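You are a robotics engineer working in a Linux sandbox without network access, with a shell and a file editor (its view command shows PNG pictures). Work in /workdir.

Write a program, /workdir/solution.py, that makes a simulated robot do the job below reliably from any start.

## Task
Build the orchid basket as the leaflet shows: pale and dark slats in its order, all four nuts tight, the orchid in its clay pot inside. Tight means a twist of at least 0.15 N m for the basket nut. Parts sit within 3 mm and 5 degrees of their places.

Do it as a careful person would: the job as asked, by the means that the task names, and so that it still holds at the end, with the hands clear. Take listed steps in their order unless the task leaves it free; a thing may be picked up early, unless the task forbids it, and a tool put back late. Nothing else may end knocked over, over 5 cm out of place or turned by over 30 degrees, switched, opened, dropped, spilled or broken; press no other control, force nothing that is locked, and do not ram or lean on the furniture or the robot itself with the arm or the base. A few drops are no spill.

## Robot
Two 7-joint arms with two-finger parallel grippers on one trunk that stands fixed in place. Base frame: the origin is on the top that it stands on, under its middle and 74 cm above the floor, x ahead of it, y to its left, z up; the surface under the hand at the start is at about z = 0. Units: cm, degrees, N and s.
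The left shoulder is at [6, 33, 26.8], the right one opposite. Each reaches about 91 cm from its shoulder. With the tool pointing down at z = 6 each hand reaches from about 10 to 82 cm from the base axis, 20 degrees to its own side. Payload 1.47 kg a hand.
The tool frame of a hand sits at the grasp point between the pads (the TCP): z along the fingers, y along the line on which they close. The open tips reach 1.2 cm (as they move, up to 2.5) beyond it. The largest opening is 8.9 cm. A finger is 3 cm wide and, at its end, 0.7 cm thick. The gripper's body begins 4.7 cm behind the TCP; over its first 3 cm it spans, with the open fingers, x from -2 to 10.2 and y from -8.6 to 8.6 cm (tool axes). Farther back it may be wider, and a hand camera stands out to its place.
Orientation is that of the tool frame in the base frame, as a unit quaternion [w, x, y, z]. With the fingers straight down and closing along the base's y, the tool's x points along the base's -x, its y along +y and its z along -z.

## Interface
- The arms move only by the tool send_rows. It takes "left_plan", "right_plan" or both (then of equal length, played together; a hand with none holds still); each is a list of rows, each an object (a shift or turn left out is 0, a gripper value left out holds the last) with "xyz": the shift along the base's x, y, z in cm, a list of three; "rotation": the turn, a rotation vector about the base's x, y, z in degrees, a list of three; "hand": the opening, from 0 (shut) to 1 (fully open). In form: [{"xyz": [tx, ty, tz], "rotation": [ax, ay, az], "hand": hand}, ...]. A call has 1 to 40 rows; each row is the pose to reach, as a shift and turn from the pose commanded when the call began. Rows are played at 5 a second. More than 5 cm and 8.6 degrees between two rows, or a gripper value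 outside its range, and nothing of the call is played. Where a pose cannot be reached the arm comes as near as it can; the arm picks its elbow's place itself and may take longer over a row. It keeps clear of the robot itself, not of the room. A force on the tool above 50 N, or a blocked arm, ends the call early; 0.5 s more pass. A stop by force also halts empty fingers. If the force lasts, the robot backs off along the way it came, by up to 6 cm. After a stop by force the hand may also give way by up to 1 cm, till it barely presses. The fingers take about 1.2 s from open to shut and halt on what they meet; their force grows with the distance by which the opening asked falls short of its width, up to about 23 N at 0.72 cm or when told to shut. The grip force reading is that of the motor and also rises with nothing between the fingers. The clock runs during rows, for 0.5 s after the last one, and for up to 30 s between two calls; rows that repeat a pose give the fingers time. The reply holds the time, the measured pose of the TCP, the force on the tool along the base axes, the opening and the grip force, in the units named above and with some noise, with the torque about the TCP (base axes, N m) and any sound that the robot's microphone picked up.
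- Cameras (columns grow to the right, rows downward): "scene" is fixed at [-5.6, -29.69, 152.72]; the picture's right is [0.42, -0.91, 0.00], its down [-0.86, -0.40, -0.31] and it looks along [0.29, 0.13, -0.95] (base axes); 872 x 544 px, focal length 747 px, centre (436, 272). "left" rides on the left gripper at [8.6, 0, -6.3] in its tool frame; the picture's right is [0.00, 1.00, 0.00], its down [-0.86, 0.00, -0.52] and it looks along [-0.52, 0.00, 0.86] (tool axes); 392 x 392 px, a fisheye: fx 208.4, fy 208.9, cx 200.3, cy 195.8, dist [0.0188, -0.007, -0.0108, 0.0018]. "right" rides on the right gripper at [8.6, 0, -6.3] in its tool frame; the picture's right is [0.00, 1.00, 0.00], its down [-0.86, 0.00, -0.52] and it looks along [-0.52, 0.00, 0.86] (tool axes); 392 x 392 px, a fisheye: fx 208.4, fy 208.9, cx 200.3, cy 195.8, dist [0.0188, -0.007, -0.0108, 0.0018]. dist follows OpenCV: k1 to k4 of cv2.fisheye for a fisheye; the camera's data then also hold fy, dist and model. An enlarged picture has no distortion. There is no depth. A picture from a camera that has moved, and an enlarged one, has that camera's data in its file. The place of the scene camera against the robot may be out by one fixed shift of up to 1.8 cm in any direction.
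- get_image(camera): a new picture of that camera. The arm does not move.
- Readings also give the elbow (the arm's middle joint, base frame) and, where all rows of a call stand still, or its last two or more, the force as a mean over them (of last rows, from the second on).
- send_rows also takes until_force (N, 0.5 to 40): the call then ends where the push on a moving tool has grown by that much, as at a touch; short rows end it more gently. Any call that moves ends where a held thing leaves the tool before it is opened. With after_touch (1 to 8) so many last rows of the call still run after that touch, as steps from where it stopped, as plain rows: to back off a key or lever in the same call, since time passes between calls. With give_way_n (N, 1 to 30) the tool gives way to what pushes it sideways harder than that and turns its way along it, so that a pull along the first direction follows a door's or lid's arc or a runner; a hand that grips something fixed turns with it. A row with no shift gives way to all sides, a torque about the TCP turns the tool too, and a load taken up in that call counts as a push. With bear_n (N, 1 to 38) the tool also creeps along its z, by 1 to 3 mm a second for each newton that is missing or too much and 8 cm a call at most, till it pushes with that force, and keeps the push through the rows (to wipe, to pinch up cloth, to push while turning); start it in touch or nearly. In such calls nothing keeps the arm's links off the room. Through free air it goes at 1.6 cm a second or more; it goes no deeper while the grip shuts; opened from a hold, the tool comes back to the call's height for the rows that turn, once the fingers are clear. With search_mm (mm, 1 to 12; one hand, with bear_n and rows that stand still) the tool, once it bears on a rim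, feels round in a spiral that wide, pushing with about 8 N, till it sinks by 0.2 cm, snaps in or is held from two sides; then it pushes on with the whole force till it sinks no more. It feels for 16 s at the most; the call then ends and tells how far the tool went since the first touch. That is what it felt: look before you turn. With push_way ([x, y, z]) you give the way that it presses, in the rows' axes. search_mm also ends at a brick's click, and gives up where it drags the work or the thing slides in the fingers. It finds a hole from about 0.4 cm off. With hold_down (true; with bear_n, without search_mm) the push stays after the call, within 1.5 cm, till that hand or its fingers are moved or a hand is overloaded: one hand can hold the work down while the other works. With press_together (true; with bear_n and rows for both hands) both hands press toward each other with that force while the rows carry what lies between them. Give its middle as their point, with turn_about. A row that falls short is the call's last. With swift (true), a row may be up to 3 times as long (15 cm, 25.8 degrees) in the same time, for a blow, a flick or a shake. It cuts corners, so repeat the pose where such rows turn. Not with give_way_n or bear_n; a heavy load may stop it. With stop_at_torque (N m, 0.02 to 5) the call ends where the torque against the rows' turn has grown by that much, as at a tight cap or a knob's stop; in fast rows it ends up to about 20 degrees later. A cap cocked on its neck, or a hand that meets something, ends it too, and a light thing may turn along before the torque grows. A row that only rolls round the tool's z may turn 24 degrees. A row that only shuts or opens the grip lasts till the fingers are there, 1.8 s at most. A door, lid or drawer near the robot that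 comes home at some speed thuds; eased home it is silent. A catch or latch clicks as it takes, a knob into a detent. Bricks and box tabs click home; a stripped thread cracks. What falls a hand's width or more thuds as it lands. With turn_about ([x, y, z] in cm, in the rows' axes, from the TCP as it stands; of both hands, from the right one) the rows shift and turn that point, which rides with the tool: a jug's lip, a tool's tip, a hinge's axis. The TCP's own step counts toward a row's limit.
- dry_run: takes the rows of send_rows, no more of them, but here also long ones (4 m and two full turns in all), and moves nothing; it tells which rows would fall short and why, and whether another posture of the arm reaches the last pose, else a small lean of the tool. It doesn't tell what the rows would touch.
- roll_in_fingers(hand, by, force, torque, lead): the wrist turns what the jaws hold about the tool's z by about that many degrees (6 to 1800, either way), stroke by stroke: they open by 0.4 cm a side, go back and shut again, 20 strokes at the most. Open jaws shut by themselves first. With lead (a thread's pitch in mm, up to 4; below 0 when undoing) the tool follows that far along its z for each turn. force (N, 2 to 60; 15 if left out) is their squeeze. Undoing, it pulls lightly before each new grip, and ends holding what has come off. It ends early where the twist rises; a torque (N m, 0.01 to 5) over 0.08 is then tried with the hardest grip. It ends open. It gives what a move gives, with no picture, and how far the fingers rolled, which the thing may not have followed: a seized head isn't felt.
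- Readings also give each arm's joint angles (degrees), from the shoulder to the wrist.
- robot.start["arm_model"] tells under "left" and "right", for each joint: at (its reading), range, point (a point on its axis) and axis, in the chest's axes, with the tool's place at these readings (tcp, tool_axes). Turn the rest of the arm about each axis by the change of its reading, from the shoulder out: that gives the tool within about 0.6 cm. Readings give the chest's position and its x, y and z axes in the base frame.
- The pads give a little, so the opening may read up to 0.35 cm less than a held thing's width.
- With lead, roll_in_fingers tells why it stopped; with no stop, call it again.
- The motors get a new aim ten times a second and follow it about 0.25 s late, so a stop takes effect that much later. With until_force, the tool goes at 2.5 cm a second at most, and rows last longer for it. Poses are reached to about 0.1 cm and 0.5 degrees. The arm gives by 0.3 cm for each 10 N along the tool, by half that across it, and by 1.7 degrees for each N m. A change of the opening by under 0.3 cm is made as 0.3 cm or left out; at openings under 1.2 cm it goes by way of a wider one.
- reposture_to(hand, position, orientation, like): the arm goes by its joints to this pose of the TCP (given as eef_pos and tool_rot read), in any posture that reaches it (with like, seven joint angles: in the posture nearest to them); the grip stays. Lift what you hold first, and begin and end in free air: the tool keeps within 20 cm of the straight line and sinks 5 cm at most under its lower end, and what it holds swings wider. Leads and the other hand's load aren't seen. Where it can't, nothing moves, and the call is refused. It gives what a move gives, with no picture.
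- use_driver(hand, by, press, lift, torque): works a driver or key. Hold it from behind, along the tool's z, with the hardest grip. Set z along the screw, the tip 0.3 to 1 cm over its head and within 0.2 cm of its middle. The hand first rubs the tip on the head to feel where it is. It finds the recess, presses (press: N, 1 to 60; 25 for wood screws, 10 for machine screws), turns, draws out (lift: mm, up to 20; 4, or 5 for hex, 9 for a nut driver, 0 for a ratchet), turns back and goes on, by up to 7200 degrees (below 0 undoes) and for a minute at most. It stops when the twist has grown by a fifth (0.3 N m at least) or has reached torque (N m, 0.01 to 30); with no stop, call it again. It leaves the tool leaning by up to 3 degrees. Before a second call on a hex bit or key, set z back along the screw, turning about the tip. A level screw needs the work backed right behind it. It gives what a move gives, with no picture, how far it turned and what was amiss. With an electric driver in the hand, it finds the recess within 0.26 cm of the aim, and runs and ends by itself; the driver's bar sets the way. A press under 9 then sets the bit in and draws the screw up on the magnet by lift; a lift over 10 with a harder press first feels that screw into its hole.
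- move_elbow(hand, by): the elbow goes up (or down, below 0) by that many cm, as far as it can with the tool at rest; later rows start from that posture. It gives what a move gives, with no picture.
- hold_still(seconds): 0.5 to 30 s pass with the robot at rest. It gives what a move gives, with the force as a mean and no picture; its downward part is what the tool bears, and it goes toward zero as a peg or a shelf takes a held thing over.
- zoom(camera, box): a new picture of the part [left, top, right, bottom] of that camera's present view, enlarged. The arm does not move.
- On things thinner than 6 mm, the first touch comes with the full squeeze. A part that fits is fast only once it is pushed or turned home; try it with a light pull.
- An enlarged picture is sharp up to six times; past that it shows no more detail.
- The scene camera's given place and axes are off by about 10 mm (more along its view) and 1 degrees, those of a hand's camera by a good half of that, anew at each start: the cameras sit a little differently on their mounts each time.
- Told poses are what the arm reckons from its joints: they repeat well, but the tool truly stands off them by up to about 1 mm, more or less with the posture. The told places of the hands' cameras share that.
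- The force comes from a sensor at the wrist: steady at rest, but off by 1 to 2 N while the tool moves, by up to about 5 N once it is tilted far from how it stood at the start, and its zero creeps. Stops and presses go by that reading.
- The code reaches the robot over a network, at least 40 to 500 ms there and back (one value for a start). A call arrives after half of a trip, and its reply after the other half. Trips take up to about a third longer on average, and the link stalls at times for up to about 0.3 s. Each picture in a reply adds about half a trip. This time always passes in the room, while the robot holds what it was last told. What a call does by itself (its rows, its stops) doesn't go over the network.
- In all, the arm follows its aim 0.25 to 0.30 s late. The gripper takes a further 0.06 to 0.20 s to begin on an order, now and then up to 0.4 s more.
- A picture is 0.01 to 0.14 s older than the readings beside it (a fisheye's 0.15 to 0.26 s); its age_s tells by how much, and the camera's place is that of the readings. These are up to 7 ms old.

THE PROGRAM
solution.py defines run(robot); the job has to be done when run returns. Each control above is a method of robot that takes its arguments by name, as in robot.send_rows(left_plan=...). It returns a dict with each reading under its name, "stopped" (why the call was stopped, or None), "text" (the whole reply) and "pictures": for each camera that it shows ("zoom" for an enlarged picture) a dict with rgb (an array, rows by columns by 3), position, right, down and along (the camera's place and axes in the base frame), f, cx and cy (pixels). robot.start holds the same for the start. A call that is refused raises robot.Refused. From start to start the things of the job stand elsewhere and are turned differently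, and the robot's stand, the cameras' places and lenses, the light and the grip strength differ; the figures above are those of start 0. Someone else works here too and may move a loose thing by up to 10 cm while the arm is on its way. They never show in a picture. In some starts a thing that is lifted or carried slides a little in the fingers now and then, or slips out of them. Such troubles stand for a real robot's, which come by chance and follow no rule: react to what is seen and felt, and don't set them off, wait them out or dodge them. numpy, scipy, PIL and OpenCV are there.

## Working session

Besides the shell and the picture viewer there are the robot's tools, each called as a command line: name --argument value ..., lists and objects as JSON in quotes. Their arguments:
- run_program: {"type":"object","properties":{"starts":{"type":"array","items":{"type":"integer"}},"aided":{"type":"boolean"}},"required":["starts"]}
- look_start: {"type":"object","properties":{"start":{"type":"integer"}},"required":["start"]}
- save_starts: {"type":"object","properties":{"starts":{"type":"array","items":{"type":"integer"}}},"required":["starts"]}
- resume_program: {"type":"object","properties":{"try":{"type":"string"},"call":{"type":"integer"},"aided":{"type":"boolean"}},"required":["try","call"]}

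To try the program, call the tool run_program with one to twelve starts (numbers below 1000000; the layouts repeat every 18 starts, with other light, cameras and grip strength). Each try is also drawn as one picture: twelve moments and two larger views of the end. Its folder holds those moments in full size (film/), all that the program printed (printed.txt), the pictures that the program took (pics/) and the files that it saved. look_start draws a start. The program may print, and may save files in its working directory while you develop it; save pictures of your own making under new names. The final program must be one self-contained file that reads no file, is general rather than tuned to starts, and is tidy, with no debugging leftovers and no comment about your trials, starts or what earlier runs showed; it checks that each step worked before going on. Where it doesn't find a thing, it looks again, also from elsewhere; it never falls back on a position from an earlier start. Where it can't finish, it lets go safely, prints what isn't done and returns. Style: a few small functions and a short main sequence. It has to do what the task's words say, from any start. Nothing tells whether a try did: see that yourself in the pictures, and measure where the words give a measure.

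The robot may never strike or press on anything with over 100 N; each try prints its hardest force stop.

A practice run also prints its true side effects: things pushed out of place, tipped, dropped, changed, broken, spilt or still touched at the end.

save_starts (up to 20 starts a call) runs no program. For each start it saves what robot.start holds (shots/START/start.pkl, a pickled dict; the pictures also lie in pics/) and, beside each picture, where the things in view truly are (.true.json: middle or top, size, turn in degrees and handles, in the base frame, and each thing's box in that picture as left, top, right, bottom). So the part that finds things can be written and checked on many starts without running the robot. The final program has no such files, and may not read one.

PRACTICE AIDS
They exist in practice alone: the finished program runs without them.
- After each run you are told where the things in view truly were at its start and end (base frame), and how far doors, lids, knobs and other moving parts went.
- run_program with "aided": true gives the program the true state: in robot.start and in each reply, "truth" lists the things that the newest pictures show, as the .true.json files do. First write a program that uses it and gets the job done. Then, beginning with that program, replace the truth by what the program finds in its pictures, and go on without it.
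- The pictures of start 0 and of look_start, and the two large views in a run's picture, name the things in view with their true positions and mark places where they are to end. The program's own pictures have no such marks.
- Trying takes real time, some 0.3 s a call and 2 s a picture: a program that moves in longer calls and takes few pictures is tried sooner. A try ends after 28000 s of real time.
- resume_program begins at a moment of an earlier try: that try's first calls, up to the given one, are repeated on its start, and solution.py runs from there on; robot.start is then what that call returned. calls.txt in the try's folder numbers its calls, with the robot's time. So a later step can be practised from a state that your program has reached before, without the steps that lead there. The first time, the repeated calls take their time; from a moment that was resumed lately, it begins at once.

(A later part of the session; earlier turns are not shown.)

```bash
cd /workdir && sed -n 1,520p solution.py
```

```text
"""Builds the orchid basket: pot, seven layers of slats, four nuts, orchid.

Only the hand cameras are used. Lengths are in cm, angles in degrees, all in the base frame.
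"""
from dataclasses import dataclass, replace
from itertools import islice, product

import cv2
import numpy as np
from scipy.optimize import least_squares
from scipy.spatial import cKDTree
from scipy.spatial.transform import Rotation

# The kit, and the leaflet's layers from the floor up.
LAYERS = ("pale", "pale", "dark", "dark", "pale", "pale", "dark")
SLAT_LENGTH, SLAT_WIDTH, SLAT_HEIGHT, SLAT_HOLE = 15.6, 2.0, 1.2, 0.39
FLOOR_HALF, FLOOR_TOP = 8.0, 1.7
ROD_OFFSET, ROD_TOP, ROD_RADIUS, ROD_FACE = 6.0, 11.4, 0.3, 0.22
CORNERS = [(a, b) for a in (-ROD_OFFSET, ROD_OFFSET) for b in (-ROD_OFFSET, ROD_OFFSET)]
STACK_TOP = FLOOR_TOP + len(LAYERS) * SLAT_HEIGHT
POT_RADIUS, POT_HEIGHT, POT_BOTTOM = 2.9, 7.5, 0.5
NUT_RADIUS, NUT_HEIGHT, NUT_HOLE, NUT_COLLAR = 1.22, 1.6, 0.32, 0.6
NUT_PITCH_MM, NUT_TWIST = 1.0, 0.22  # in N m, with a margin over the 0.15 asked for
NUT_RUN = 1800.0  # a nut that binds before it has turned this far is not down on the slats
NUT_ROOM = 18.5  # the wrist can turn a nut only this far from its shoulder
STAND_RADIUS, STAND_TOP = 3.6, 0.5
CANE_TOP, ORCHID_TOP = 18.6, 20.0  # over the orchid's foot
FLOWERS = np.array([[3.0, 0.2, 17.7], [5.45, 0.2, 18.9], [7.65, 0.2, 18.8]])

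FULL_OPENING = 8.9
TRAVEL = 25.0  # the empty hand clears everything on the table at this height
HOVER = 7.5  # a part is measured from this far above the grip on it
LOWEST = 8.7  # beside the seated pot the hand goes no lower than this
STEEP = 42.0  # a hand that leans more than this comes in from above, not along its fingers
UP = np.array([0.0, 0.0, 1.0])


@dataclass
class Grasp:
    """How a kind of part is taken from above."""
    width: float
    opening: float  # of the fingers while they come down round it
    height: float  # of the TCP over the part's foot
    travel: float  # of the TCP while the part is carried
    turns: int  # the part looks the same in this many turned positions
    offsets: tuple = (0.0,)  # of the grip along the part
    leans: tuple = (0.0, 12.0, -12.0, 22.0, -22.0, 35.0, -35.0)
    lift: float = 1.0  # how far it goes straight up before the hand draws back along its fingers
    squeeze: float = 0.0  # the opening that is asked for to hold it; a plant gets a light grip


SLAT_GRASP = Grasp(SLAT_WIDTH, 2.9, 2.7, TRAVEL, 2, (0.0, 1.5, -1.5, 2.8, -2.8, 5.5, -5.5), lift=7.0)
GRASPS = {
    "pale": SLAT_GRASP,
    "dark": SLAT_GRASP,
    "nut": Grasp(2.44, 3.8, 3.0, TRAVEL, 12),
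    "pot": Grasp(5.7, 7.6, 7.2, 29.5, 12),
    "orchid": Grasp(1.12, 3.5, 17.5, 32.0, 1, (-0.3,), (0.0, 12.0, -12.0), lift=7.0, squeeze=0.85),
    "pot on its side": Grasp(5.6, 7.8, 3.4, 29.5, 1, (2.7,), (-5.0, -20.0, -35.0, 40.0)),
    "nut on its side": Grasp(2.44, 3.8, 2.65, TRAVEL, 1, (0.5,), (-15.0,)),
    "nut on its head": Grasp(2.44, 3.8, 2.65, TRAVEL, 12, (0.3,), (-8.0,)),
    "drag": Grasp(0.0, 0.0, 4.4, TRAVEL, 12, leans=(0.0, 22.0, -22.0)),
}
FLAT = ("pale", "dark", "nut")  # parts that can be dragged by their tops

# A toppled part: what it becomes, when the hand tips it by how much, and sets it down with the TCP how high.
RIGHTING = {
    "pot on its side": ("pot", 85.0, 6.2),
    "nut on its side": ("nut", 79.0, 2.6),
    "nut on its head": ("nut on its side", 72.0, 2.6),
}


class Failed(Exception):
    """A step can't be finished."""


# ---------------------------------------------------------------- geometry

def wrap(angle, period=360.0):
    return (angle + period / 2) % period - period / 2


def heading(yaw):
    turn = np.radians(yaw)
    return np.stack([np.cos(turn), np.sin(turn), 0 * turn], -1)


def bearing(vector):
    return np.degrees(np.arctan2(vector[1], vector[0]))


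def gap(a, b):
    """Distance on the table between two places."""
    return np.linalg.norm(np.asarray(a)[..., :2] - np.asarray(b)[..., :2], axis=-1)


def at_height(place, z):
    return np.array([place[0], place[1], z], float)


def ramp(value, low, high):
    return np.clip((value - low) / (high - low), 0, 1)


def grid(middle, half_x, half_y, step, z, yaw=0.0):
    """Level grid of points round a place; its rows follow the heading."""
    along = np.arange(-round(half_x / step), round(half_x / step) + 1)[:, None, None] * step
    across = np.arange(-round(half_y / step), round(half_y / step) + 1)[None, :, None] * step
    return at_height(middle, z) + along * heading(yaw) + across * heading(yaw + 90)


def circle(middle, radius, z):
    return at_height(middle, z) + radius * heading(np.arange(0.0, 360, 20))


def pointing_down(yaw, lean=0.0):
    """Tool axes with the camera toward yaw; a lean swings the fingertips toward the camera's side."""
    return Rotation.from_euler("ZXY", [yaw, 180, lean], degrees=True)


@dataclass
class Pose:
    """Of a hand: in the base frame or, as a hold, in the frame of the part that it holds."""
    place: np.ndarray
    yaw: float
    lean: float = 0.0

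    @property
    def way(self):
        return heading(self.yaw) * np.sin(np.radians(self.lean)) - UP * np.cos(np.radians(self.lean))

    @property
    def turn(self):
        return pointing_down(self.yaw, self.lean)

    def at(self, z):
        return replace(self, place=at_height(self.place, z))

    def moved(self, shift):
        return replace(self, place=self.place + shift)

    def drawn_to(self, z):
        """Moved to height z along the way that it comes in by."""
        way = self.way if abs(self.lean) < STEEP else UP
        return replace(self, place=self.place + way * (z - self.place[2]) / way[2])


@dataclass(eq=False)
class Thing:
    """A part, or a place for one; place is the middle of its foot. The top of a part on its side points toward yaw."""
    kind: str
    place: np.ndarray
    yaw: float = 0.0
    score: float = 1.0

    @property
    def part(self):
        return self.kind.split()[0]

    def point(self, along, across, z):
        return at_height(self.place, z) + along * heading(self.yaw) + across * heading(self.yaw + 90)

    def local(self, points):
        shift = np.asarray(points)[..., :2] - self.place[:2]
        return shift @ heading(self.yaw)[:2], shift @ heading(self.yaw + 90)[:2]

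    def is_same(self, other):
        """Whether two sightings are of one part."""
        along, across = self.local(other.place)
        if self.part in LAYERS:
            return other.part == self.part and abs(along) < 6 and abs(across) < 1.3
        return other.part == self.part and (self.part != "nut" or np.hypot(along, across) < 1.8)

    def box(self, half, top):
        return np.array([self.point(a, b, z) for a in (-half, half) for b in (-half, half) for z in (0, top)])

    def locate(self, part):
        """A part whose place is given in this thing's frame."""
        return replace(part, place=self.point(*part.place), yaw=self.yaw + part.yaw)

    def turned(self, turns=None):
        """The same part in so many turned positions, or in each of those that look alike."""
        turns = turns or GRASPS[self.kind].turns
        return [replace(self, yaw=self.yaw + 360 * k / turns) for k in range(turns)]

    def hand(self, hold):
        """The pose of a hand that has this hold on the part."""
        return Pose(self.point(*hold.place[:2], self.place[2] + hold.place[2]), self.yaw + hold.yaw, hold.lean)


def round_body(thing):
    """The convex pieces of a pot or a nut, standing or on its side, as points on their rims."""
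    pieces, middle, lying = {
        "pot": ([[(2.15, 0.0), (POT_RADIUS, POT_HEIGHT)]], POT_HEIGHT / 2, 85.0),
        "nut": ([[(0.66, 0.0), (0.66, NUT_COLLAR)], [(NUT_RADIUS, NUT_COLLAR), (NUT_RADIUS, NUT_HEIGHT)]], 1.1, 90.0),
    }[thing.part]
    rims = np.array([np.concatenate([circle((0, 0), radius, z - middle) for radius, z in piece]) for piece in pieces])
    tilt = lying if thing.kind.endswith("side") else 0.0
    rims = rims @ Rotation.from_euler("ZY", [thing.yaw, tilt], degrees=True).as_matrix().T
    return rims + thing.place - rims[..., 2].min() * UP


def carried(hand, hold, points):
    """Where points of a held part are; they are given in the part's own frame."""
    return hand.place + (points - hold.place) @ (hand.turn * hold.turn.inv()).as_matrix().T


# ---------------------------------------------------------------- cameras

class View:
    """A picture with its camera; mount corrects the camera's told place and axes."""

    def __init__(self, picture, mount):
        told = Rotation.from_matrix(np.array([picture[k] for k in ("right", "down", "along")]).T)
        self.picture = picture
        self.rgb = picture["rgb"].astype(np.float32)
        self.axes = (told * Rotation.from_rotvec(mount[3:], degrees=True)).as_matrix()
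        self.eye = picture["position"] + told.apply(mount[:3])
        self.focal = np.array([picture["f"], picture.get("fy", picture["f"])])
        self.centre = np.array([picture["cx"], picture["cy"]])
        self.dist = picture.get("dist")

    def pixel(self, points):
        local = (np.asarray(points) - self.eye) @ self.axes
        side, depth = local[..., :2], local[..., 2:]
        if self.dist is None:
            return side / np.maximum(depth, 1e-3) * self.focal + self.centre
        radius = np.linalg.norm(side, axis=-1, keepdims=True) + 1e-9
        angle = np.minimum(np.arctan2(radius, depth), 1.4)
        bent = angle * np.polyval([*self.dist[::-1], 1.0], angle ** 2)
        return side / radius * bent * self.focal + self.centre

    def sample(self, points, image=None):
        """The picture, or a map made from it, at a 2-D array of points in the room."""
        where = np.clip(self.pixel(points), -9, 9999).astype(np.float32)
        return cv2.remap(self.rgb if image is None else image, where[..., 0], where[..., 1], cv2.INTER_LINEAR)

    def shadow(self, points, z):
        """Where points appear when they are taken to lie at height z."""
        rays = np.asarray(points) - self.eye
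        return self.eye + rays * (z - self.eye[2]) / np.minimum(rays[..., 2:], -1.0)


def blur(image, sigma):
    return cv2.GaussianBlur(image, (0, 0), sigma)


def colour_classes(rgb):
    """Soft maps of the materials, from colours relative to the green table's."""
    log = np.log(blur(rgb, 0.7) + 8)
    red, blue, light = log[..., 0] - log[..., 1], log[..., 2] - log[..., 1], log[..., 1]
    green = (red < -0.07) & (blue < -0.03) & (blue > -0.35) & (light > 3.8)
    if green.sum() < 500:
        raise Failed("the table is not in view")
    red, blue, light = (channel - np.median(channel[green]) for channel in (red, blue, light))
    warm = ramp(red, 0.12, 0.24)
    return {
        "table": ramp(red, 0.16, 0.08) * ramp(abs(blue), 0.25, 0.12) * ramp(light, -1.1, -0.7),
        "wood": ramp(red, 0.22, 0.32),
        "pale": warm * ramp(blue, -0.02, -0.1) * ramp(light, -0.15, 0.05) * ramp(red, 0.52, 0.42),
        "dark": warm * ramp(blue, -0.14, -0.06) * ramp(light, 0.1, -0.05),
        "clay": ramp(red, 0.56, 0.68) * ramp(blue, 0.1, 0.0),
        "brass": ramp(red, 0.06, 0.14) * np.maximum(ramp(blue, -0.25, -0.45), ramp(light, 0.35, 0.5)),
        "steel": ramp(red, 0.3, 0.24) * ramp(blue, 0.04, 0.12) * ramp(light, -0.4, -0.1),
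        "black": ramp(light, -0.35, -0.6) * ramp(red, 0.33, 0.23) * ramp(blue, 0.02, 0.1),
        "flower": ramp(red, 0.28, 0.42) * ramp(blue, 0.18, 0.3),
        "cane": ramp(blue, -0.2, -0.35) * ramp(red, 0.3, 0.2) * ramp(light, -0.1, 0.6),
        "paper": ramp(red, 0.1, 0.16) * ramp(red, 0.34, 0.26) * ramp(blue, -0.12, -0.04) * ramp(light, -0.1, 0.05),
    }


# ---------------------------------------------------------------- finding things

def fit_silhouette(view, shade, guesses):
    """The guess at a pot or a nut that, moved a little, best covers a map of its colour; its score is the overlap."""
    size = np.ptp(round_body(guesses[0])[..., 2])
    step, best = size / 40, replace(guesses[0], score=0.0)
    points = grid(best.place, 80 * step, 80 * step, step, size / 2)
    seen = view.sample(points, shade.astype(np.float32))
    for guess in guesses:
        shape = np.zeros((111, 111), np.float32)
        rims = view.shadow(round_body(guess), size / 2)
        middle = rims.mean((0, 1))
        for piece in rims:
            cv2.fillConvexPoly(shape, cv2.convexHull(np.round((piece - middle)[:, 1::-1] / step + 55).astype(np.int32)), 1)
        common = cv2.matchTemplate(seen, shape, cv2.TM_CCORR)
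        nearby = cv2.matchTemplate(seen, cv2.dilate(shape, np.ones((15, 15))), cv2.TM_CCORR)
        overlap = common / (shape.sum() + nearby - common)
        if overlap.max() > best.score:
            cell = np.unravel_index(overlap.argmax(), overlap.shape)
            best = replace(guess, place=guess.place + at_height(points[55:, 55:][cell] - middle, 0), score=overlap.max())
    return best


def turn_to_flowers(view, orchid):
    """The orchid, turned the way its flowers point; its score is how well they show."""
    turned = [replace(orchid, yaw=yaw) for yaw in np.arange(0.0, 360, 1)]
    spikes = np.array([[turn.point(*flower) for flower in FLOWERS] for turn in turned]) + orchid.place[2] * UP
    size = 0.5 * view.focal[0] / np.linalg.norm(spikes[0, 0] - view.eye)
    match = view.sample(spikes, blur(colour_classes(view.rgb)["flower"], size)).mean(1)
    return replace(turned[match.argmax()], score=match.max())


class Plan:
    """Material maps of one hand picture, seen from straight above."""

    STEP = 0.25

    def __init__(self, view, reach=32.0):
        self.view = view
        self.reach = reach
        self.middle = view.eye + 8 * heading(bearing(view.axes[:, 2]))
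        rows, columns = np.indices(view.rgb.shape[:2])
        seen = np.hypot(columns - view.centre[0], rows - view.centre[1]) < 1.0 * view.focal[0]
        seen &= rows < view.centre[1] + 0.14 * view.focal[1]
        self.classes = {name: (image * seen).astype(np.float32) for name, image in colour_classes(view.rgb).items()}
        self.classes["seen"] = seen.astype(np.float32)
        self.hidden = []

    def points(self, z):
        return grid(self.middle, self.reach, self.reach, self.STEP, z)

    def map(self, name, z):
        image = self.view.sample(self.points(z), self.classes[name])
        for corners in self.hidden:
            cells = (self.view.shadow(corners, z)[:, 1::-1] - self.middle[1::-1] + self.reach) / self.STEP
            cv2.fillConvexPoly(image, cv2.convexHull(np.round(cells).astype(np.int32)), 0)
        return image

    def mean(self, image, along, across, yaw=0.0):
        """Mean of a map over a turned rectangle, given by its two ranges, round each cell."""
        offsets = grid((0, 0), 10, 10, self.STEP, 0)
        u, v = Thing("", np.zeros(2), yaw).local(offsets)
        weight = np.ones(u.shape)
        for value, (low, high) in ((u, along), (v, across)):
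            weight *= ramp(np.minimum(value - low, high - value), -self.STEP / 2, self.STEP / 2)
        return cv2.filter2D(image, -1, (weight / weight.sum()).astype(np.float32), borderType=cv2.BORDER_CONSTANT)

    def ring(self, image, inner, outer):
        radius = gap(grid((0, 0), outer, outer, self.STEP, 0), (0, 0))
        weight = ((radius >= inner) & (radius <= outer)).astype(np.float32)
        return cv2.filter2D(image, -1, weight / weight.sum(), borderType=cv2.BORDER_CONSTANT)

    def peaks(self, kind, score, least, apart, yaws=None):
        points, found = self.points(0), []
        score = np.where(points[..., 0] > 5, score, 0)
        while score.max() > least:
            cell = np.unravel_index(score.argmax(), score.shape)
            found.append(Thing(kind, points[cell], 0.0 if yaws is None else yaws[cell], score[cell]))
            along, across = found[-1].local(points)
            score[(abs(along) < apart[0]) & (abs(across) < apart[1])] = 0
        return found

    def best_turn(self, kind, score_at, yaws, least, apart):
        scores = np.array([score_at(yaw) for yaw in yaws])
        return self.peaks(kind, scores.max(0), least, apart, yaws[scores.argmax(0)])

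    def slats(self, kind, least=0.62):
        own, table = self.map(kind, 0.9), self.map("table", 0.9)

        def score_at(yaw):
            halves = [self.mean(own, along, (-0.7, 0.7), yaw) for along in ((-7.5, 0), (0, 7.5))]
            flanks = [self.mean(table, (-7.5, 7.5), across, yaw) for across in ((-2.3, -1.5), (1.5, 2.3))]
            ends = [self.mean(own, along, (-0.7, 0.7), yaw) for along in ((-9.5, -8), (8, 9.5))]
            return np.minimum(*halves) * (0.4 + 0.3 * sum(flanks)) * (1 - 0.3 * sum(ends))

        return self.best_turn(kind, score_at, np.arange(0.0, 180, 4), least, (9, 1.8))

    def nuts(self):
        score = self.ring(self.map("brass", 1.4), 0.4, 1.0) * self.ring(self.map("table", 1.4), 1.9, 2.6)
        return self.peaks("nut", score, 0.5, (2, 2))

    def pots(self, foot=0.0):
        rim, belly = self.map("clay", foot + POT_HEIGHT), self.map("clay", foot + 3)
        score = self.ring(rim, 0, 2.7) * self.ring(1 - rim, 3.1, 4.0).clip(0) ** 0.5 * self.ring(belly, 0, 2.0)
        return self.peaks("pot", score, 0.5, (6, 6))[:1]

    def floors(self):
        wood, table = self.map("wood", FLOOR_TOP), self.map("table", FLOOR_TOP)

        def score_at(yaw):
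            sides = [self.mean(table, (8.2, 9.8), (-6, 6), yaw + turn) for turn in (0, 90, 180, 270)]
            return self.mean(wood, (-7, 7), (-7, 7), yaw) ** 3 * sum(sides) / 4

        return self.best_turn("basket", score_at, np.arange(0.0, 90, 5), 0.45, (16, 16))[:1]

    def orchids(self):
        stand = self.ring(self.map("black", STAND_TOP), 2.4, 3.4) * self.ring(self.map("table", STAND_TOP), 3.9, 4.9)
        stands = self.peaks("orchid", stand, 0.12, (7, 7))
        orchids = [turn_to_flowers(self.view, replace(stand, place=stand.place + STAND_TOP * UP)) for stand in stands]
        return [orchid for orchid in orchids if orchid.score > 0.1][:1]

    def leaflet_edge(self):
        paper, table = self.map("paper", 0), self.map("table", 0)
        score = self.mean(paper, (0.3, 1.3), (-3, 3)) * self.mean(table, (-1.3, -0.3), (-3, 3))
        return [thing.place for thing in self.peaks("leaflet", score, 0.7, (5, 1)) if thing.place[0] > 30]

    def table_span(self):
        """The values of y at which the table's top is seen."""
        return self.points(0)[0, (self.map("table", 0) > 0.9).sum(0) * self.STEP > 15, 1]

    def covers(self, thing):
        """Whether a thing would have shown well in this picture."""
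        corners = thing.box(4.0, 0)[None]
        near = gap(thing.place, self.middle) < 0.5 * self.view.eye[2]
        return near and self.view.sample(corners, self.classes["seen"]).all()


# ---------------------------------------------------------------- measuring things

def find_edges(view, points, outward, reach):
    """The first clear change of colour along each outward direction, and how strong it is."""
    steps = np.linspace(-reach, reach, 41)
    profiles = view.sample(points[:, None] + outward[:, None] * steps[:, None])
    slope = np.linalg.norm(np.gradient(cv2.GaussianBlur(profiles, (9, 1), 1.6), axis=1), axis=2)
    inner = slope[:, 1:-1]
    peak = (inner >= slope[:, :-2]) & (inner > slope[:, 2:]) & (inner > 0.6 * inner.max(1, keepdims=True))
    rows, at = np.arange(len(points)), peak.argmax(1) + 1
    before, top, after = (slope[rows, at + k] for k in (-1, 0, 1))
    nudge = np.clip(0.5 * (before - after) / (before - 2 * top + after - 1e-6), -0.5, 0.5)
    shift = steps[at] + nudge * (steps[1] - steps[0])
    return points + outward * shift[:, None], top * peak.any(1)


def fit_outline(view, outline, start, spread, reaches):
    """Fits outline(values) -> (points, outward directions) to the picture's edges.

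    Returns the values and the share of the outline that lies on an edge.
    """
    values = start = np.array(start, float)
    for reach in reaches:
        points, outward = outline(values)
        edges, strength = find_edges(view, points, outward, reach)
        seen = view.pixel(edges)
        normal = (view.pixel(edges + 0.01 * np.cross(UP, outward)) - seen)[:, ::-1] * [1, -1]
        normal /= ((view.pixel(edges + outward * 0.01) - seen) * normal).sum(1, keepdims=True) / 0.01
        weight = np.minimum(strength / (np.median(strength) + 1e-6), 1)

        def misses(trial):
            return ((view.pixel(outline(trial)[0]) - seen) * normal).sum(1)

        values = least_squares(lambda trial: np.r_[misses(trial) * weight / (0.12 * reach), (trial - start) / spread],
                               values, loss="cauchy", x_scale=spread).x
    return values, np.mean((abs(misses(values)) < 0.07) & (weight > 0.3))


def fit_circle(view, middle, radius, reaches, hole=False):
    """The middle of a level circle, and the share of it that was seen."""
    spokes = heading(np.arange(0.0, 360, 12))

    def outline(values):
        return at_height(values, middle[2]) + values[2] * spokes, -spokes if hole else spokes

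    values, share = fit_outline(view, outline, [*middle[:2], radius], [1, 1, 0.02], reaches)
    return at_height(values, middle[2]), share


def find_hole(view, near, radius, search):
    """The middle of a dark hole in a lighter level face, or None."""
    step = 0.05
    points = grid(near, search + 1, search + 1, step, near[2])
    light = blur(view.sample(points)[..., 0], 0.25 * radius / step)
    round_it = np.round(heading(np.arange(0.0, 360, 45))[:, :2] * (radius + 0.28) / step).astype(int)
    face = np.min([np.roll(light, shift, (0, 1)) for shift in round_it], axis=0)
    depth = (face - blur(light, 0.3 * radius / step)) / (face + 20) * (gap(points, near) < search)
    if depth.max() < 0.12:
        return None
    middle, share = fit_circle(view, points[np.unravel_index(depth.argmax(), depth.shape)], radius, (0.25, 0.2), True)
    return middle if share > 0.35 else None


def slat_holes(view, slat, search=0.8):
    top = slat.place[2] + SLAT_HEIGHT
    return [find_hole(view, slat.point(along, 0, top), SLAT_HOLE, search) for along in (-ROD_OFFSET, ROD_OFFSET)]


def measure_slat(view, slat):
    """From its holes, which seem too far apart where it lies on top of others."""
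    for foot, slack in ((0.0, 0.3), (0.9, 1.0)):
        holes = slat_holes(view, replace(slat, place=at_height(slat.place, foot)), 0.5 + slack)
        if all(hole is not None for hole in holes) and abs(gap(*holes) - 2 * ROD_OFFSET) < slack:
            return replace(slat, place=at_height(sum(holes) / 2, foot), yaw=bearing(holes[1] - holes[0]))
    return None


def measure_nut(view, nut):
    """The hole tells the place, and the height at which the rim is centred on it tells which way up the nut is."""
    hole = find_hole(view, nut.place + NUT_HEIGHT * UP, NUT_HOLE, 0.9)
    for kind, z in () if hole is None else (("nut", NUT_HEIGHT), ("nut on its head", NUT_HEIGHT - NUT_COLLAR)):
        middle, share = fit_circle(view, at_height(hole, z), NUT_RADIUS, (0.25, 0.2))
        if share > 0.55 and gap(middle, hole) < 0.12:
            return replace(nut, kind=kind, place=at_height(hole, 0))
    return None


def measure_pot(view, pot):
    middle, share = fit_circle(view, pot.place + POT_HEIGHT * UP, POT_RADIUS, (0.8, 0.5, 0.3, 0.2))
    return replace(pot, place=middle - POT_HEIGHT * UP) if share > 0.45 else None


def measure_orchid(view, orchid):
    """From the light top of its cane and from its flowers."""
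    step = 0.05
    points = grid(orchid.place, 2.5, 2.5, step, orchid.place[2] + CANE_TOP)
    shade = view.sample(points, colour_classes(view.rgb)["cane"])
    spot = blur(shade, 0.2 / step) - blur(shade, 0.6 / step)
    top = points[np.unravel_index(spot.argmax(), spot.shape)]
    orchid = turn_to_flowers(view, replace(orchid, place=top - CANE_TOP * UP))
    return orchid if min(spot.max(), orchid.score) > 0.1 else None


def as_it_lies(view, thing):
    """A pot or a nut as it was found or, if a picture from above says so, on its side."""
    if thing.kind == "nut" and measure_nut(view, thing):
        return thing
    classes = colour_classes(view.rgb)
    shade = classes["clay"] if thing.kind == "pot" else 1 - classes["table"]
    standing, lying = fit_silhouette(view, shade, [thing]), replace(thing, kind=f"{thing.kind} on its side")
    for turns in (18, 36, 72):
```

```bash
cd /workdir && sed -n 520,1030p solution.py
```

```text
    for turns in (18, 36, 72):
        lying = fit_silhouette(view, shade, lying.turned(turns))
    return lying if lying.score > max(0.65, standing.score if thing.kind == "pot" else 0) else thing


def measure(view, thing):
    """Exactly where a part is, from a close picture; None if it doesn't show."""
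    return {"nut": measure_nut, "pot": measure_pot, "orchid": measure_orchid}.get(thing.kind, measure_slat)(view, thing)


def find_rods(view, basket, capped, search):
    """The basket's place roughly, from the nearest pattern of bare metal tips and of nuts on the capped rods."""
    step, classes, blobs = 0.1, colour_classes(view.rgb), []
    for name, z, size in (("steel", ROD_TOP - 0.5, 0.2), ("brass", STACK_TOP + NUT_HEIGHT - 0.2, 0.6)):
        metal = view.sample(grid(basket.place, search + 10, search + 10, step, z), classes[name])
        blobs.append(np.clip(blur(metal, size / step) - blur(metal, 3 * size / step), 0, 0.6))
    places, best = grid(basket.place, search, search, step, 0), replace(basket, score=-1)
    away = 0.005 * gap(places, basket.place)
    for turn in np.arange(-25.0, 25.1, 1):
        frame = Thing("", np.zeros(2), basket.yaw + turn)
        score = -0.002 * abs(turn) - away
        for corner in CORNERS:
            i, j = np.round((frame.point(*corner, 0)[:2] + 10) / step).astype(int)
            score += blobs[corner in capped][i:i + len(places), j:j + len(places)] / len(CORNERS)
        if score.max() > best.score:
            best = Thing("basket", places[np.unravel_index(score.argmax(), score.shape)], frame.yaw, score.max())
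    return best


def rod_outline(view, rod, capped):
    """Points on the outline of a rod's tip, or of the nut on it, and the direction from which each is sought."""
    if capped:
        spokes = heading(np.arange(0.0, 360, 18))
        return at_height(rod, STACK_TOP + NUT_HEIGHT) + NUT_RADIUS * spokes, spokes
    face = heading(bearing(rod - view.eye) + np.arange(0.0, 360, 30))
    sides = heading(bearing(rod - view.eye) + np.repeat([-90.0, 90.0], 4))
    flank = np.tile(np.linspace(STACK_TOP + 0.1, ROD_TOP - 0.7, 4), 2)[:, None] * UP
    return rod + np.r_[ROD_FACE * face + ROD_TOP * UP, ROD_RADIUS * sides + flank], np.r_[face, -sides]


def fit_rods(view, basket, corners, capped):
    """The basket's place from the outlines of these rods' tips; its score is the share that was seen."""

    def outline(values):
        frame = Thing("basket", values[:2], values[2])
        parts = [rod_outline(view, frame.point(*corner, 0), corner in capped) for corner in corners]
        return [np.concatenate(column) for column in zip(*parts)]

    values, share = fit_outline(view, outline, [*basket.place[:2], basket.yaw], [1, 1, 2], (0.3, 0.2, 0.15))
    return Thing("basket", at_height(values, 0), values[2], share)


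def along_grain(view, basket):
    """The bare floor, turned so that its heading follows the grain of its wood."""
    shade = blur(np.log(view.sample(grid(basket.place, 7, 7, 0.1, FLOOR_TOP, basket.yaw)).sum(2) + 20), 2)
    along, across = (np.abs(np.median(np.diff(shade, axis=axis), axis=1 - axis)).mean() for axis in (0, 1))
    return replace(basket, yaw=basket.yaw + (90 if along > across else 0))


def top_edges(kind):
    """Points on the edges of a slat's or a nut's top, in its own frame, and the outward direction at each."""
    along, across, spokes = heading(0.0), heading(90.0), heading(np.arange(0.0, 360, 24))
    if kind == "nut":
        return np.r_[NUT_RADIUS * spokes, NUT_HOLE * spokes] + NUT_HEIGHT * UP, np.r_[spokes, -spokes]
    side, end = np.linspace(-7.5, 7.5, 21)[:, None] * along, np.linspace(-0.7, 0.7, 5)[:, None] * across
    parts = [(sign * ROD_OFFSET * along + SLAT_HOLE * spokes, -spokes) for sign in (1, -1)]
    parts += [(side + sign * SLAT_WIDTH / 2 * across, [sign * across] * len(side)) for sign in (1, -1)]
    parts += [(end + sign * SLAT_LENGTH / 2 * along, [sign * along] * len(end)) for sign in (1, -1)]
    points, outward = (np.concatenate(column) for column in zip(*parts))
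    return points + SLAT_HEIGHT * UP, outward


def find_hold(view, hand, hold, kind):
    """Roughly how a part sits in the fingers, where it may have slid or tipped."""
    points, outward = top_edges(kind)
    log = blur(np.log(view.rgb + 20), 0.8)
    slopes = np.dstack([np.linalg.norm(np.gradient(log, axis=axis), axis=2) for axis in (0, 1)])
    slopes /= slopes + 0.05
    slides = np.array(list(product(np.arange(-2.5, 2.51, 0.1), [0], np.arange(-0.8, 0.81, 0.1))))
    trials = []
    for tip in np.arange(-15.0, 15.1, 1):
        seen = view.sample(carried(hand, replace(hold, lean=hold.lean + tip), points - slides[:, None]), slopes)
        match = (seen * abs(outward[:, :2])).sum(2).mean(1) - 0.03 * abs(slides[:, 2]) - 0.002 * abs(tip)
        trials.append((match.max(), tip, match.argmax()))
    _, tip, slide = max(trials)
    return Pose(hold.place + slides[slide], hold.yaw, hold.lean + tip)


def fit_hold(view, hand, hold, kind, turns):
    """Exactly how a part sits in the fingers, and the share of its outline that was seen.

    turns tells by how many degrees the yaw and the lean of the given hold may be out.
    """
    points, outward = top_edges(kind)
    inside = (abs(view.pixel(carried(hand, hold, points)) / len(view.rgb) - 0.5) < 0.46).all(1)
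    points, outward = points[inside], outward[inside]

    def outline(values):
        on, beside = carried(hand, Pose(values[:3], *values[3:]), np.array([points, points + outward]))
        return on, beside - on

    start = [*hold.place, hold.yaw, hold.lean]
    values, share = fit_outline(view, outline, start, [0.3, 0.3, 0.3, *turns], (0.2, 0.15, 0.15))
    return Pose(values[:3], *values[3:]), share


def measure_hold(view, hand, hold, kind):
    """The best fit of a held part, from where it should be and from where it seems to have slid."""
    guesses = [hold] + [find_hold(view, hand, hold.moved([0, aside, 0]), kind) for aside in (-0.15, 0, 0.15)]
    fits = [fit_hold(view, hand, guess, kind, (0.01 if kind == "nut" else 1, 2)) for guess in guesses]
    return max(fits, key=lambda fit: fit[1])


def fit_mount(views):
    """How a hand camera really sits, from the slats' holes as seen from several poses."""
    marks, sightings = [], []
    for number, view in enumerate(views):
        plan = Plan(view, 22.0)
        for slat in plan.slats("pale") + plan.slats("dark"):
            for hole in slat_holes(view, slat):
                if hole is None or gap(hole, view.eye) > 1.3 * view.eye[2]:
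                    continue
                known = [k for k, mark in enumerate(marks) if gap(mark, hole) < 2.0]
                marks += [] if known else [hole]
                sightings.append((number, known[0] if known else len(marks) - 1, *view.pixel(hole)))
    if len(sightings) - len(marks) < 10:
        return None
    sightings = np.array(sightings)
    numbers, which = sightings[:, :2].T.astype(int)

    def misses(values):
        places = np.c_[values[6:].reshape(-1, 2), np.full(len(marks), SLAT_HEIGHT)]
        pixels = np.array([View(view.picture, values[:6]).pixel(places) for view in views])
        return np.r_[(pixels[numbers, which] - sightings[:, 2:]).ravel() / 0.4, values[:6]]

    start = np.r_[np.zeros(6), np.array(marks)[:, :2].ravel()]
    fit = least_squares(misses, least_squares(misses, start, loss="soft_l1").x, loss="cauchy")
    return fit.x[:6] if np.median(abs(fit.fun)) < 1.2 else None


# ---------------------------------------------------------------- arms

def finger_reach(opening):
    """How far the fingertips stand out beyond the TCP."""
    return np.sqrt(30.25 - (opening / 2 - 0.9) ** 2) - 3


def clearance(pose, opening, obstacles):
    """The least distance from the hand, and the way it comes in by, to any of these points."""
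    tip, half = finger_reach(opening), opening / 2
    back, front, side, end = np.array([
        (-1.5, 1.5, half + 0.75, tip), (-1.5, 1.5, half + 1.35, tip - 1.4), (-1.5, 1.5, half + 2.0, tip - 3.3),
        (-1.5, 1.5, half + 3.4, tip - 4.6), (-0.9, 0.9, 5.7 + 0.34 * opening, tip - 6.0),
        (-3.0, 3.0, 5.3, -4.5), (-3.9, 3.9, 5.3, -8.0), (-5.8, 11.0, 2.5, -8.5), (7.0, 11.0, 2.5, -6.0),
    ]).T[..., None]
    near = obstacles[gap(obstacles, pose.place) < 26 + abs(pose.lean) / 7]
    x, y, z = ((near - pose.place) @ pose.turn.as_matrix()).T
    return np.max([back - x, x - front, abs(y) - side, z - end], axis=0).min(initial=9.0)


class Arm:
    def __init__(self, robot, side, readings):
        self.robot, self.side, self.readings = robot, side, readings
        self.model = {name: np.array(value) for name, value in robot.start["arm_model"][side].items()}
        self.outward = 1 if side == "left" else -1
        self.shoulder = self.model["point"][0] + robot.start["chest position"]
        self.mount = np.zeros(6)
        self.wall = self.shoulder[1] + 8 if side == "left" else np.inf  # the y that the arm stays short of

    def read(self, name):
        return np.array(self.readings[f"{self.side}_{name}"])

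    def call(self, control, **arguments):
        reply = getattr(self.robot, control)(**arguments)
        self.readings.update(reply)
        return reply

    @property
    def turn(self):
        return Rotation.from_quat(np.roll(self.read("tool_rot"), -1))

    @property
    def pose(self):
        yaw = bearing(self.turn.apply([0, 1, 0])) + 90
        return Pose(self.read("eef_pos"), yaw, (pointing_down(yaw).inv() * self.turn).as_rotvec(degrees=True)[1])

    @property
    def width(self):
        return float(self.read("grip_width"))

    def holds(self, kind):
        return abs(self.width - GRASPS[kind].width) < 0.4 and self.read("grasp_force") > 1.5

    def twist(self, pose):
        """How far the wrist is turned from having the camera on the far side of the hand."""
        return wrap(pose.yaw - bearing(pose.place - self.shoulder))

    def strain(self, pose):
        """How awkward a pose is for the arm; infinite where it is out of reach or too near the wall."""
        flange, twist = pose.place - 24.7 * pose.way - self.shoulder, abs(self.twist(pose))
        offset = np.cross(pose.way, np.cross(at_height(flange, 0), pose.way))
        wrist = flange - 7.6 * offset / np.linalg.norm(offset)
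        stretch, radius = np.linalg.norm(wrist), np.hypot(*flange[:2])
        folded = ramp(stretch, 15.3, 10.0)  # this close in, the elbow swings out sideways
        if folded >= 1 or stretch > 63.5 or twist > 170 or min(gap(pose.place, self.shoulder), radius) < 13 + twist / 30:
            return np.inf
        sweep = 35 if folded else max(wrist[1], flange[1] - 2) + 8
        if self.shoulder[1] + sweep > self.wall or self.shoulder[2] + wrist[2] < 11:
            return np.inf
        return abs(radius - 40) / 20 + (twist / 110) ** 2 + 10 * folded + max(twist - 145, 0) * 2

    def links(self, angles):
        """The joints' points and axes, the TCP and the tool's axes at these joint angles."""
        changes = Rotation.from_rotvec(self.model["axis"] * (angles - self.model["at"])[:, None], degrees=True).as_matrix()
        turn, shift, points, axes = np.eye(3), self.shoulder - self.model["point"][0], [], []
        for point, axis, change in zip(self.model["point"], self.model["axis"], changes):
            points.append(turn @ point + shift)
            axes.append(turn @ axis)
            turn = turn @ change
            shift = points[-1] - turn @ point
        return points, axes, turn @ self.model["tcp"] + shift, turn @ self.model["tool_axes"].T

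    def overhang(self, angles, then=()):
        """How far the elbow stands out past the wall's limit, here or on straight moves on to these poses."""
        points, axes, tcp, tool = self.links(angles)
        elbows = [points[3][1] + max(8 * axes[3][1], 0)]
        for pose, steps_left in product(then, range(8, 0, -1)):
            miss = np.r_[pose.place - tcp, (pose.turn * Rotation.from_matrix(tool).inv()).as_rotvec()]
            jacobian = np.c_[np.cross(axes, tcp - points), axes].T
            angles = angles + np.degrees(np.linalg.pinv(jacobian) @ miss) / steps_left
            points, axes, tcp, tool = self.links(angles)
            elbows.append(points[3][1] + max(8 * axes[3][1], 0))
        return max(elbows) + 5 - self.wall

    def posture(self, pose, then=()):
        """Joint angles for a pose, with the elbow as high as the wall allows there and on the moves that follow."""
        goal, azimuth = pose.turn.as_matrix(), bearing(pose.place - self.shoulder)
        plain = [-0.7 * self.outward * azimuth, -15, 0, 130, 0, 70, self.outward * self.twist(pose)]

        def misses(angles, margin):
            _, _, tcp, tool = self.links(angles)
            past_wall = max(self.overhang(angles) + margin, 0)
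            return np.r_[tcp - pose.place, 30 * (tool - goal).ravel(), 0.003 * angles[2], 0.3 * past_wall]

        trials = []
        for margin in range(0, 12, 2):
            angles = least_squares(misses, plain, xtol=1e-4, args=(margin,)).x
            trials.append((self.overhang(angles, then) + 0.2 * margin, angles))
            if self.overhang(angles, then) < 1:
                return angles
        return min(trials, key=lambda trial: trial[0])[1]

    def is_at(self, pose, within):
        return np.linalg.norm(self.pose.place - pose.place) < within and (self.turn * pose.turn.inv()).magnitude() < 0.1 * within

    def reposture(self, pose, then):
        try:
            reply = self.call("reposture_to", hand=self.side, position=pose.place.tolist(),
                              orientation=np.roll(pose.turn.as_quat(), 1).tolist(), like=self.posture(pose, then).tolist())
        except self.robot.Refused:
            return False
        return not reply["stopped"]

    def swing(self, goal, *then):
        """A high move round the shoulder, into a posture that suits the straight moves to come. True on arrival."""
        self.rise(min(goal.place[2], TRAVEL))
        if self.is_at(goal, 0.5) and self.overhang(self.read("joint angles"), then) < 1.5:
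            return True
        if abs(goal.lean) > STEEP:
            return self.swing(replace(goal, lean=0.0), goal, *then) and self.move(goal, rest=2) and self.is_at(goal, 1.0)
        if abs(self.pose.lean) > STEEP:
            self.move(replace(self.pose, lean=0.0))
        start, end = (np.array([gap(pose.place, self.shoulder), bearing(pose.place - self.shoulder),
                                pose.place[2], self.twist(pose), pose.lean]) for pose in (self.pose, goal))
        wrist = self.outward * self.read("joint angles")[6]
        start[3] = wrist + wrap(start[3] - wrist)
        shares = np.linspace(0, 1, int(max(abs(end - start)[:2] / (20, 50))) + 2)
        astray = abs(self.posture(self.pose) - self.read("joint angles"))[2] > 10 and not self.is_at(goal, 0.5)
        for share in shares[0 if astray else 1:]:
            radius, azimuth, z, twist, lean = start + (end - start) * share
            leg = Pose(at_height(self.shoulder + radius * heading(azimuth), z), azimuth + twist, lean)
            if not self.reposture(leg, then if share == 1 else ()):
                return False
        return self.is_at(goal, 0.5)

    def play(self, rows, **options):
        """Plays rows with this hand. False if something stopped them."""
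        return not self.call("send_rows", **{f"{self.side}_plan": rows}, **options)["stopped"]

    def move(self, goal, step=4.0, rest=0, **options):
        """A straight move, with rows at rest after it. False if something stopped it."""
        here, turn = self.pose.place, (goal.turn * self.turn.inv()).as_rotvec(degrees=True)
        count = min(int(max(np.linalg.norm(goal.place - here) / step, np.linalg.norm(turn) / 7)) + 1, 40 - rest)
        rows = [{"xyz": ((goal.place - here) * share).tolist(), "rotation": (turn * share).tolist()}
                for share in np.minimum(np.arange(1, count + rest + 1) / count, 1)]
        return self.play(rows, **options)

    def rise(self, z):
        """Draws the hand back along its fingers to height z."""
        for _ in range(3):
            if self.pose.place[2] < z - 1:
                self.move(self.pose.drawn_to(z), 3.0)

    def feel(self, goal, rest=0, step=0.5, force=4.0):
        """A slow straight move that ends at a touch. True on arrival."""
        return self.move(goal, step, rest, until_force=force) and self.is_at(goal, 0.5)

    def land(self, goal):
        """Comes down round a part, the last bit gently: a finger's shoulder may come to rest on its neighbour."""
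        if self.feel(goal.drawn_to(goal.place[2] + 0.9)):
            self.feel(goal, step=0.2)
        return self.is_at(goal, 0.5)

    def settle(self, goal):
        """A short move that is corrected until the readings agree."""
        for _ in range(4):
            if not self.move(goal, 1.0, rest=2):
                return False
            if gap(self.pose.place, goal.place) < 0.06 and abs(wrap(self.pose.yaw - goal.yaw)) < 0.35:
                break
        return self.is_at(goal, 0.3)

    def grip(self, opening):
        if abs(opening - self.width) > 0.2:
            self.play([{"hand": opening / FULL_OPENING}])

    def roll(self, angle):
        """Screws what is between the fingers on or off. Returns the angle rolled and why it stopped, if it did."""
        lead = NUT_PITCH_MM if angle > 0 else -NUT_PITCH_MM
        reply = self.call("roll_in_fingers", hand=self.side, by=angle, lead=lead, torque=NUT_TWIST)
        return reply["fingers rolled"], reply["stopped"]

    def look(self):
        return View(self.call("get_image", camera=self.side)["pictures"][self.side], self.mount)

    def zoom(self, view, points):
        """An enlarged picture of points that lie in a view just taken."""
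        pixels = view.pixel(points).reshape(-1, 2)
        half = np.clip(np.ptp(pixels, axis=0).max() / 2, 30, 150)
        middle = np.clip((pixels.max(0) + pixels.min(0)) / 2, half, len(view.rgb) - half)
        box = [*(middle - half).tolist(), *(middle + half).tolist()]
        return View(self.call("zoom", camera=self.side, box=box)["pictures"]["zoom"], self.mount)


# ---------------------------------------------------------------- what lies where

def slat_places(layer):
    """Where the two slats of a layer go, in the basket's frame."""
    yaw, foot = 90 * (layer % 2), FLOOR_TOP + layer * SLAT_HEIGHT
    return [Thing(LAYERS[layer], ROD_OFFSET * heading(yaw + side) + foot * UP, yaw, 0.0) for side in (-90, 90)]


def surface(thing):
    """Points on the top of a part, with some room round the tall ones."""
    if thing.kind in LAYERS:
        return grid(thing.place, SLAT_LENGTH / 2, SLAT_WIDTH / 2, 0.98, thing.place[2] + SLAT_HEIGHT, thing.yaw).reshape(-1, 3)
    if thing.kind == "orchid":
        spike = grid(thing.point(4.2, 0, 0), 5, 2, 1.0, STAND_TOP + ORCHID_TOP + 0.5, thing.yaw).reshape(-1, 3)
        leaves = grid(thing.place, 7, 2, 1.0, STAND_TOP + 17, thing.yaw).reshape(-1, 3)
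        return np.r_[spike, leaves, circle(thing.place, STAND_RADIUS, 6.0)]
    return thing.place + (round_body(thing).reshape(-1, 3) - thing.place) * 1.1


class Table:
    """What has been seen on the table so far."""

    def __init__(self, arms):
        self.arms = arms
        self.things, self.leaflet, self.missed = [], [], []
        self.basket, self.laid, self.capped = None, [], []
        self.lacking = None  # a kind of slat for which fainter sightings count too
        self.sides = [min(arm.shoulder[1] for arm in arms) - 9, max(arm.shoulder[1] for arm in arms) + 9]

    def parts(self, part):
        return [thing for thing in self.things if thing.part == part]

    def forget(self, thing):
        self.things = [old for old in self.things if not thing.is_same(old)]

    def follow_basket(self, plan):
        """Finds the bare floor by its outline, and the growing basket by its rods."""
        for found in [find_rods(plan.view, self.basket, self.capped, 11.0)] if self.laid else plan.floors():
            if self.basket is None:
                self.basket = found
            sure = found.score > (0.25 if self.laid else min(self.basket.score, 0.75)) and plan.covers(found)
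            if sure and gap(found.place, self.basket.place) > 1.0:
                self.basket = replace(found, yaw=self.basket.yaw + wrap(found.yaw - self.basket.yaw, 90))

    def take_in(self, view):
        """Brings the map up to date with a picture taken with an empty hand, and returns the parts that it shows."""
        plan = Plan(view)
        span = [*plan.table_span(), *self.sides]
        self.sides = [min(span), max(span)]
        self.arms[0].wall = self.sides[1] - 1
        self.leaflet += [edge for edge in plan.leaflet_edge() if all(gap(edge, known) > 0.9 for known in self.leaflet)]
        self.follow_basket(plan)
        if self.basket is not None:
            plan.hidden = [self.basket.box(FLOOR_HALF + 0.5, FLOOR_TOP + (len(self.laid) + 1) // 2 * SLAT_HEIGHT)]
        found = [slat for kind in ("pale", "dark") for slat in plan.slats(kind, 0.5 if kind == self.lacking else 0.62)]
        found += plan.nuts() + plan.pots() + plan.orchids()
        if self.basket is not None:
            found = [thing for thing in found if max(map(abs, self.basket.local(thing.place))) > FLOOR_HALF]
        self.things = [old for old in self.things if old.part in ("pot", "orchid") or not plan.covers(old)]
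        for new in found:
            if plan.covers(new) or all(new.score > old.score for old in self.things if new.is_same(old)):
                self.forget(new)
                self.things.append(new)
        return found

    def obstacles(self, without=()):
        """Points that a hand has to keep clear of."""
        parts = [surface(thing) for thing in self.things if not any(other.is_same(thing) for other in without)]
        for z in (2.0, 12.0, 22.0, 32.0):
            parts += [circle(post, 6.5, z) for post in (*(arm.shoulder for arm in self.arms), (2 - z / 8, 0))]
            parts += [grid((40, y), 40, 0, 1.5, z)[:, 0] for y in (self.sides[0] - 3, self.sides[1] + 2)]
        for edge, back in product(self.leaflet, np.arange(0.0, 18, 1.5)):
            parts.append(grid(edge + [back, 0, 0], 0, 1.5, 1.5, 1.25 * back + 1)[0])
        if self.basket is not None and self.basket not in without:
            parts.append(grid(self.basket.place, FLOOR_HALF, FLOOR_HALF, 1.0, FLOOR_TOP, self.basket.yaw).reshape(-1, 3))
            parts += [surface(self.basket.locate(slat)) + 0.2 * UP for slat in self.laid[-4:]]
            parts += [circle(self.basket.point(*corner, 0), 1.0, ROD_TOP + 1) for corner in CORNERS]
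            parts.append(circle(self.basket.place, POT_RADIUS + 0.5, FLOOR_TOP + POT_HEIGHT + 0.5))
        return np.concatenate(parts)

    def urgency(self, thing):
        """From 0 to 1: how much the finished stack would be in the way of a hand that picks this thing up."""
        stack = np.concatenate([surface(self.basket.locate(slat)) for layer in (5, 6) for slat in slat_places(layer)])
        grasp = GRASPS[thing.kind]
        poses = [turned.hand(Pose(grasp.height * UP, 0.0)) for turned in thing.turned()]
        return ramp(max(clearance(pose, grasp.opening, stack) for pose in poses), 1.0, -1.5)

    def off_posts(self, thing):
        """A part, moved as far from the arms' posts as it has to be to rise past them."""
        for arm in self.arms:
            nearest = min(surface(thing), key=lambda point: gap(point, arm.shoulder))
            away = max(9 - gap(nearest, arm.shoulder), 0) * heading(bearing(nearest - arm.shoulder))
            thing = replace(thing, place=thing.place + away)
        return thing

    def rest_pose(self, arm):
        """Where an arm waits: turned outward as far as the table's side allows, with its elbow out of the way."""
        aside = np.clip((arm.outward * (self.sides[arm.outward > 0] - arm.shoulder[1]) - 12) / 36, -0.1, 0.85)
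        azimuth = arm.outward * np.degrees(np.arcsin(aside))
        return Pose(at_height(arm.shoulder + (20 + 19 * aside) * heading(azimuth), 34), azimuth)

    def effort(self, arm, pose, kind, obstacles):
        """How awkward it is for an arm to come down to this pose; infinite if it can't."""
        grasp = GRASPS[kind]
        other = next(other for other in self.arms if other is not arm)
        top, steep = pose.drawn_to(grasp.travel), abs(pose.lean) > STEEP
        hand = np.array([pose.place, top.place, top.place + 10 * heading(pose.yaw), top.place - 24.7 * steep * pose.way])
        apart = min((gap(hand, body) + [0, 0, 4, 0]).min() for body in (other.shoulder, self.rest_pose(other).place))
        strain = max(arm.strain(pose), arm.strain(top), arm.strain(replace(top, lean=0.0)) if steep else 0)
        if apart < 20 or strain == np.inf:
            return np.inf
        heights = np.arange(pose.place[2], grasp.travel, 3.0) if steep else pose.place[2:]
        room = min(clearance(pose.at(z), grasp.opening, obstacles) for z in heights)
        if room < 0.1:
            return np.inf
        misses = sum(1 + 5 * (abs(wrap(pose.yaw - old.yaw)) + abs(pose.lean - old.lean) < 10)
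                     for user, old in self.missed if user is arm and gap(old.place, pose.place) < 4)
        return strain + misses + 3 * ramp(room, 1.2, 0) + 14 * ramp(apart, 26, 20)


# ---------------------------------------------------------------- fetching parts

@dataclass
class Errand:
    """Which arm takes which part and how; goal is its place in the basket's frame, or None if it has to be passed on."""
    cost: float
    arm: Arm = None
    thing: Thing = None
    hold: Pose = None
    goal: Thing = None

    @property
    def held(self):
        return self.arm.holds(self.thing.kind)

    @property
    def grasp(self):
        return GRASPS[self.thing.kind]

    @property
    def pose(self):
        return self.thing.hand(self.hold)


def righted(hold, kind):
    """The hold and the kind with which a part is set down: a toppled one is tipped up on the way."""
    if kind not in RIGHTING:
        return hold, kind
    kind, turn, height = RIGHTING[kind]
    lean = hold.lean + turn * heading(hold.yaw)[0]
    return Pose(height * UP - 2 * np.sin(np.radians(lean)) * heading(hold.yaw), hold.yaw, lean), kind


def holds_for(kind):
    grasp = GRASPS[kind]
    for offset, lean, yaw in product(grasp.offsets, grasp.leans, (0, 180) if grasp.turns == 1 else (0,)):
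        tilt = np.sin(np.radians(lean))
        hold = Pose(np.array([offset, 0, grasp.height + 1.2 * abs(tilt)]) - 2 * tilt * heading(yaw), yaw, lean)
        if -46 < righted(hold, kind)[0].lean < 81:
            yield hold


def is_fit_to_use(hold, kind, margin=0.0):
    """Whether a part can go into the basket as it is held."""
    return kind not in RIGHTING and margin - 4.0 < hold.place[0] < 2.7 - margin and abs(hold.lean) < (5 if kind == "nut" else 19)
```

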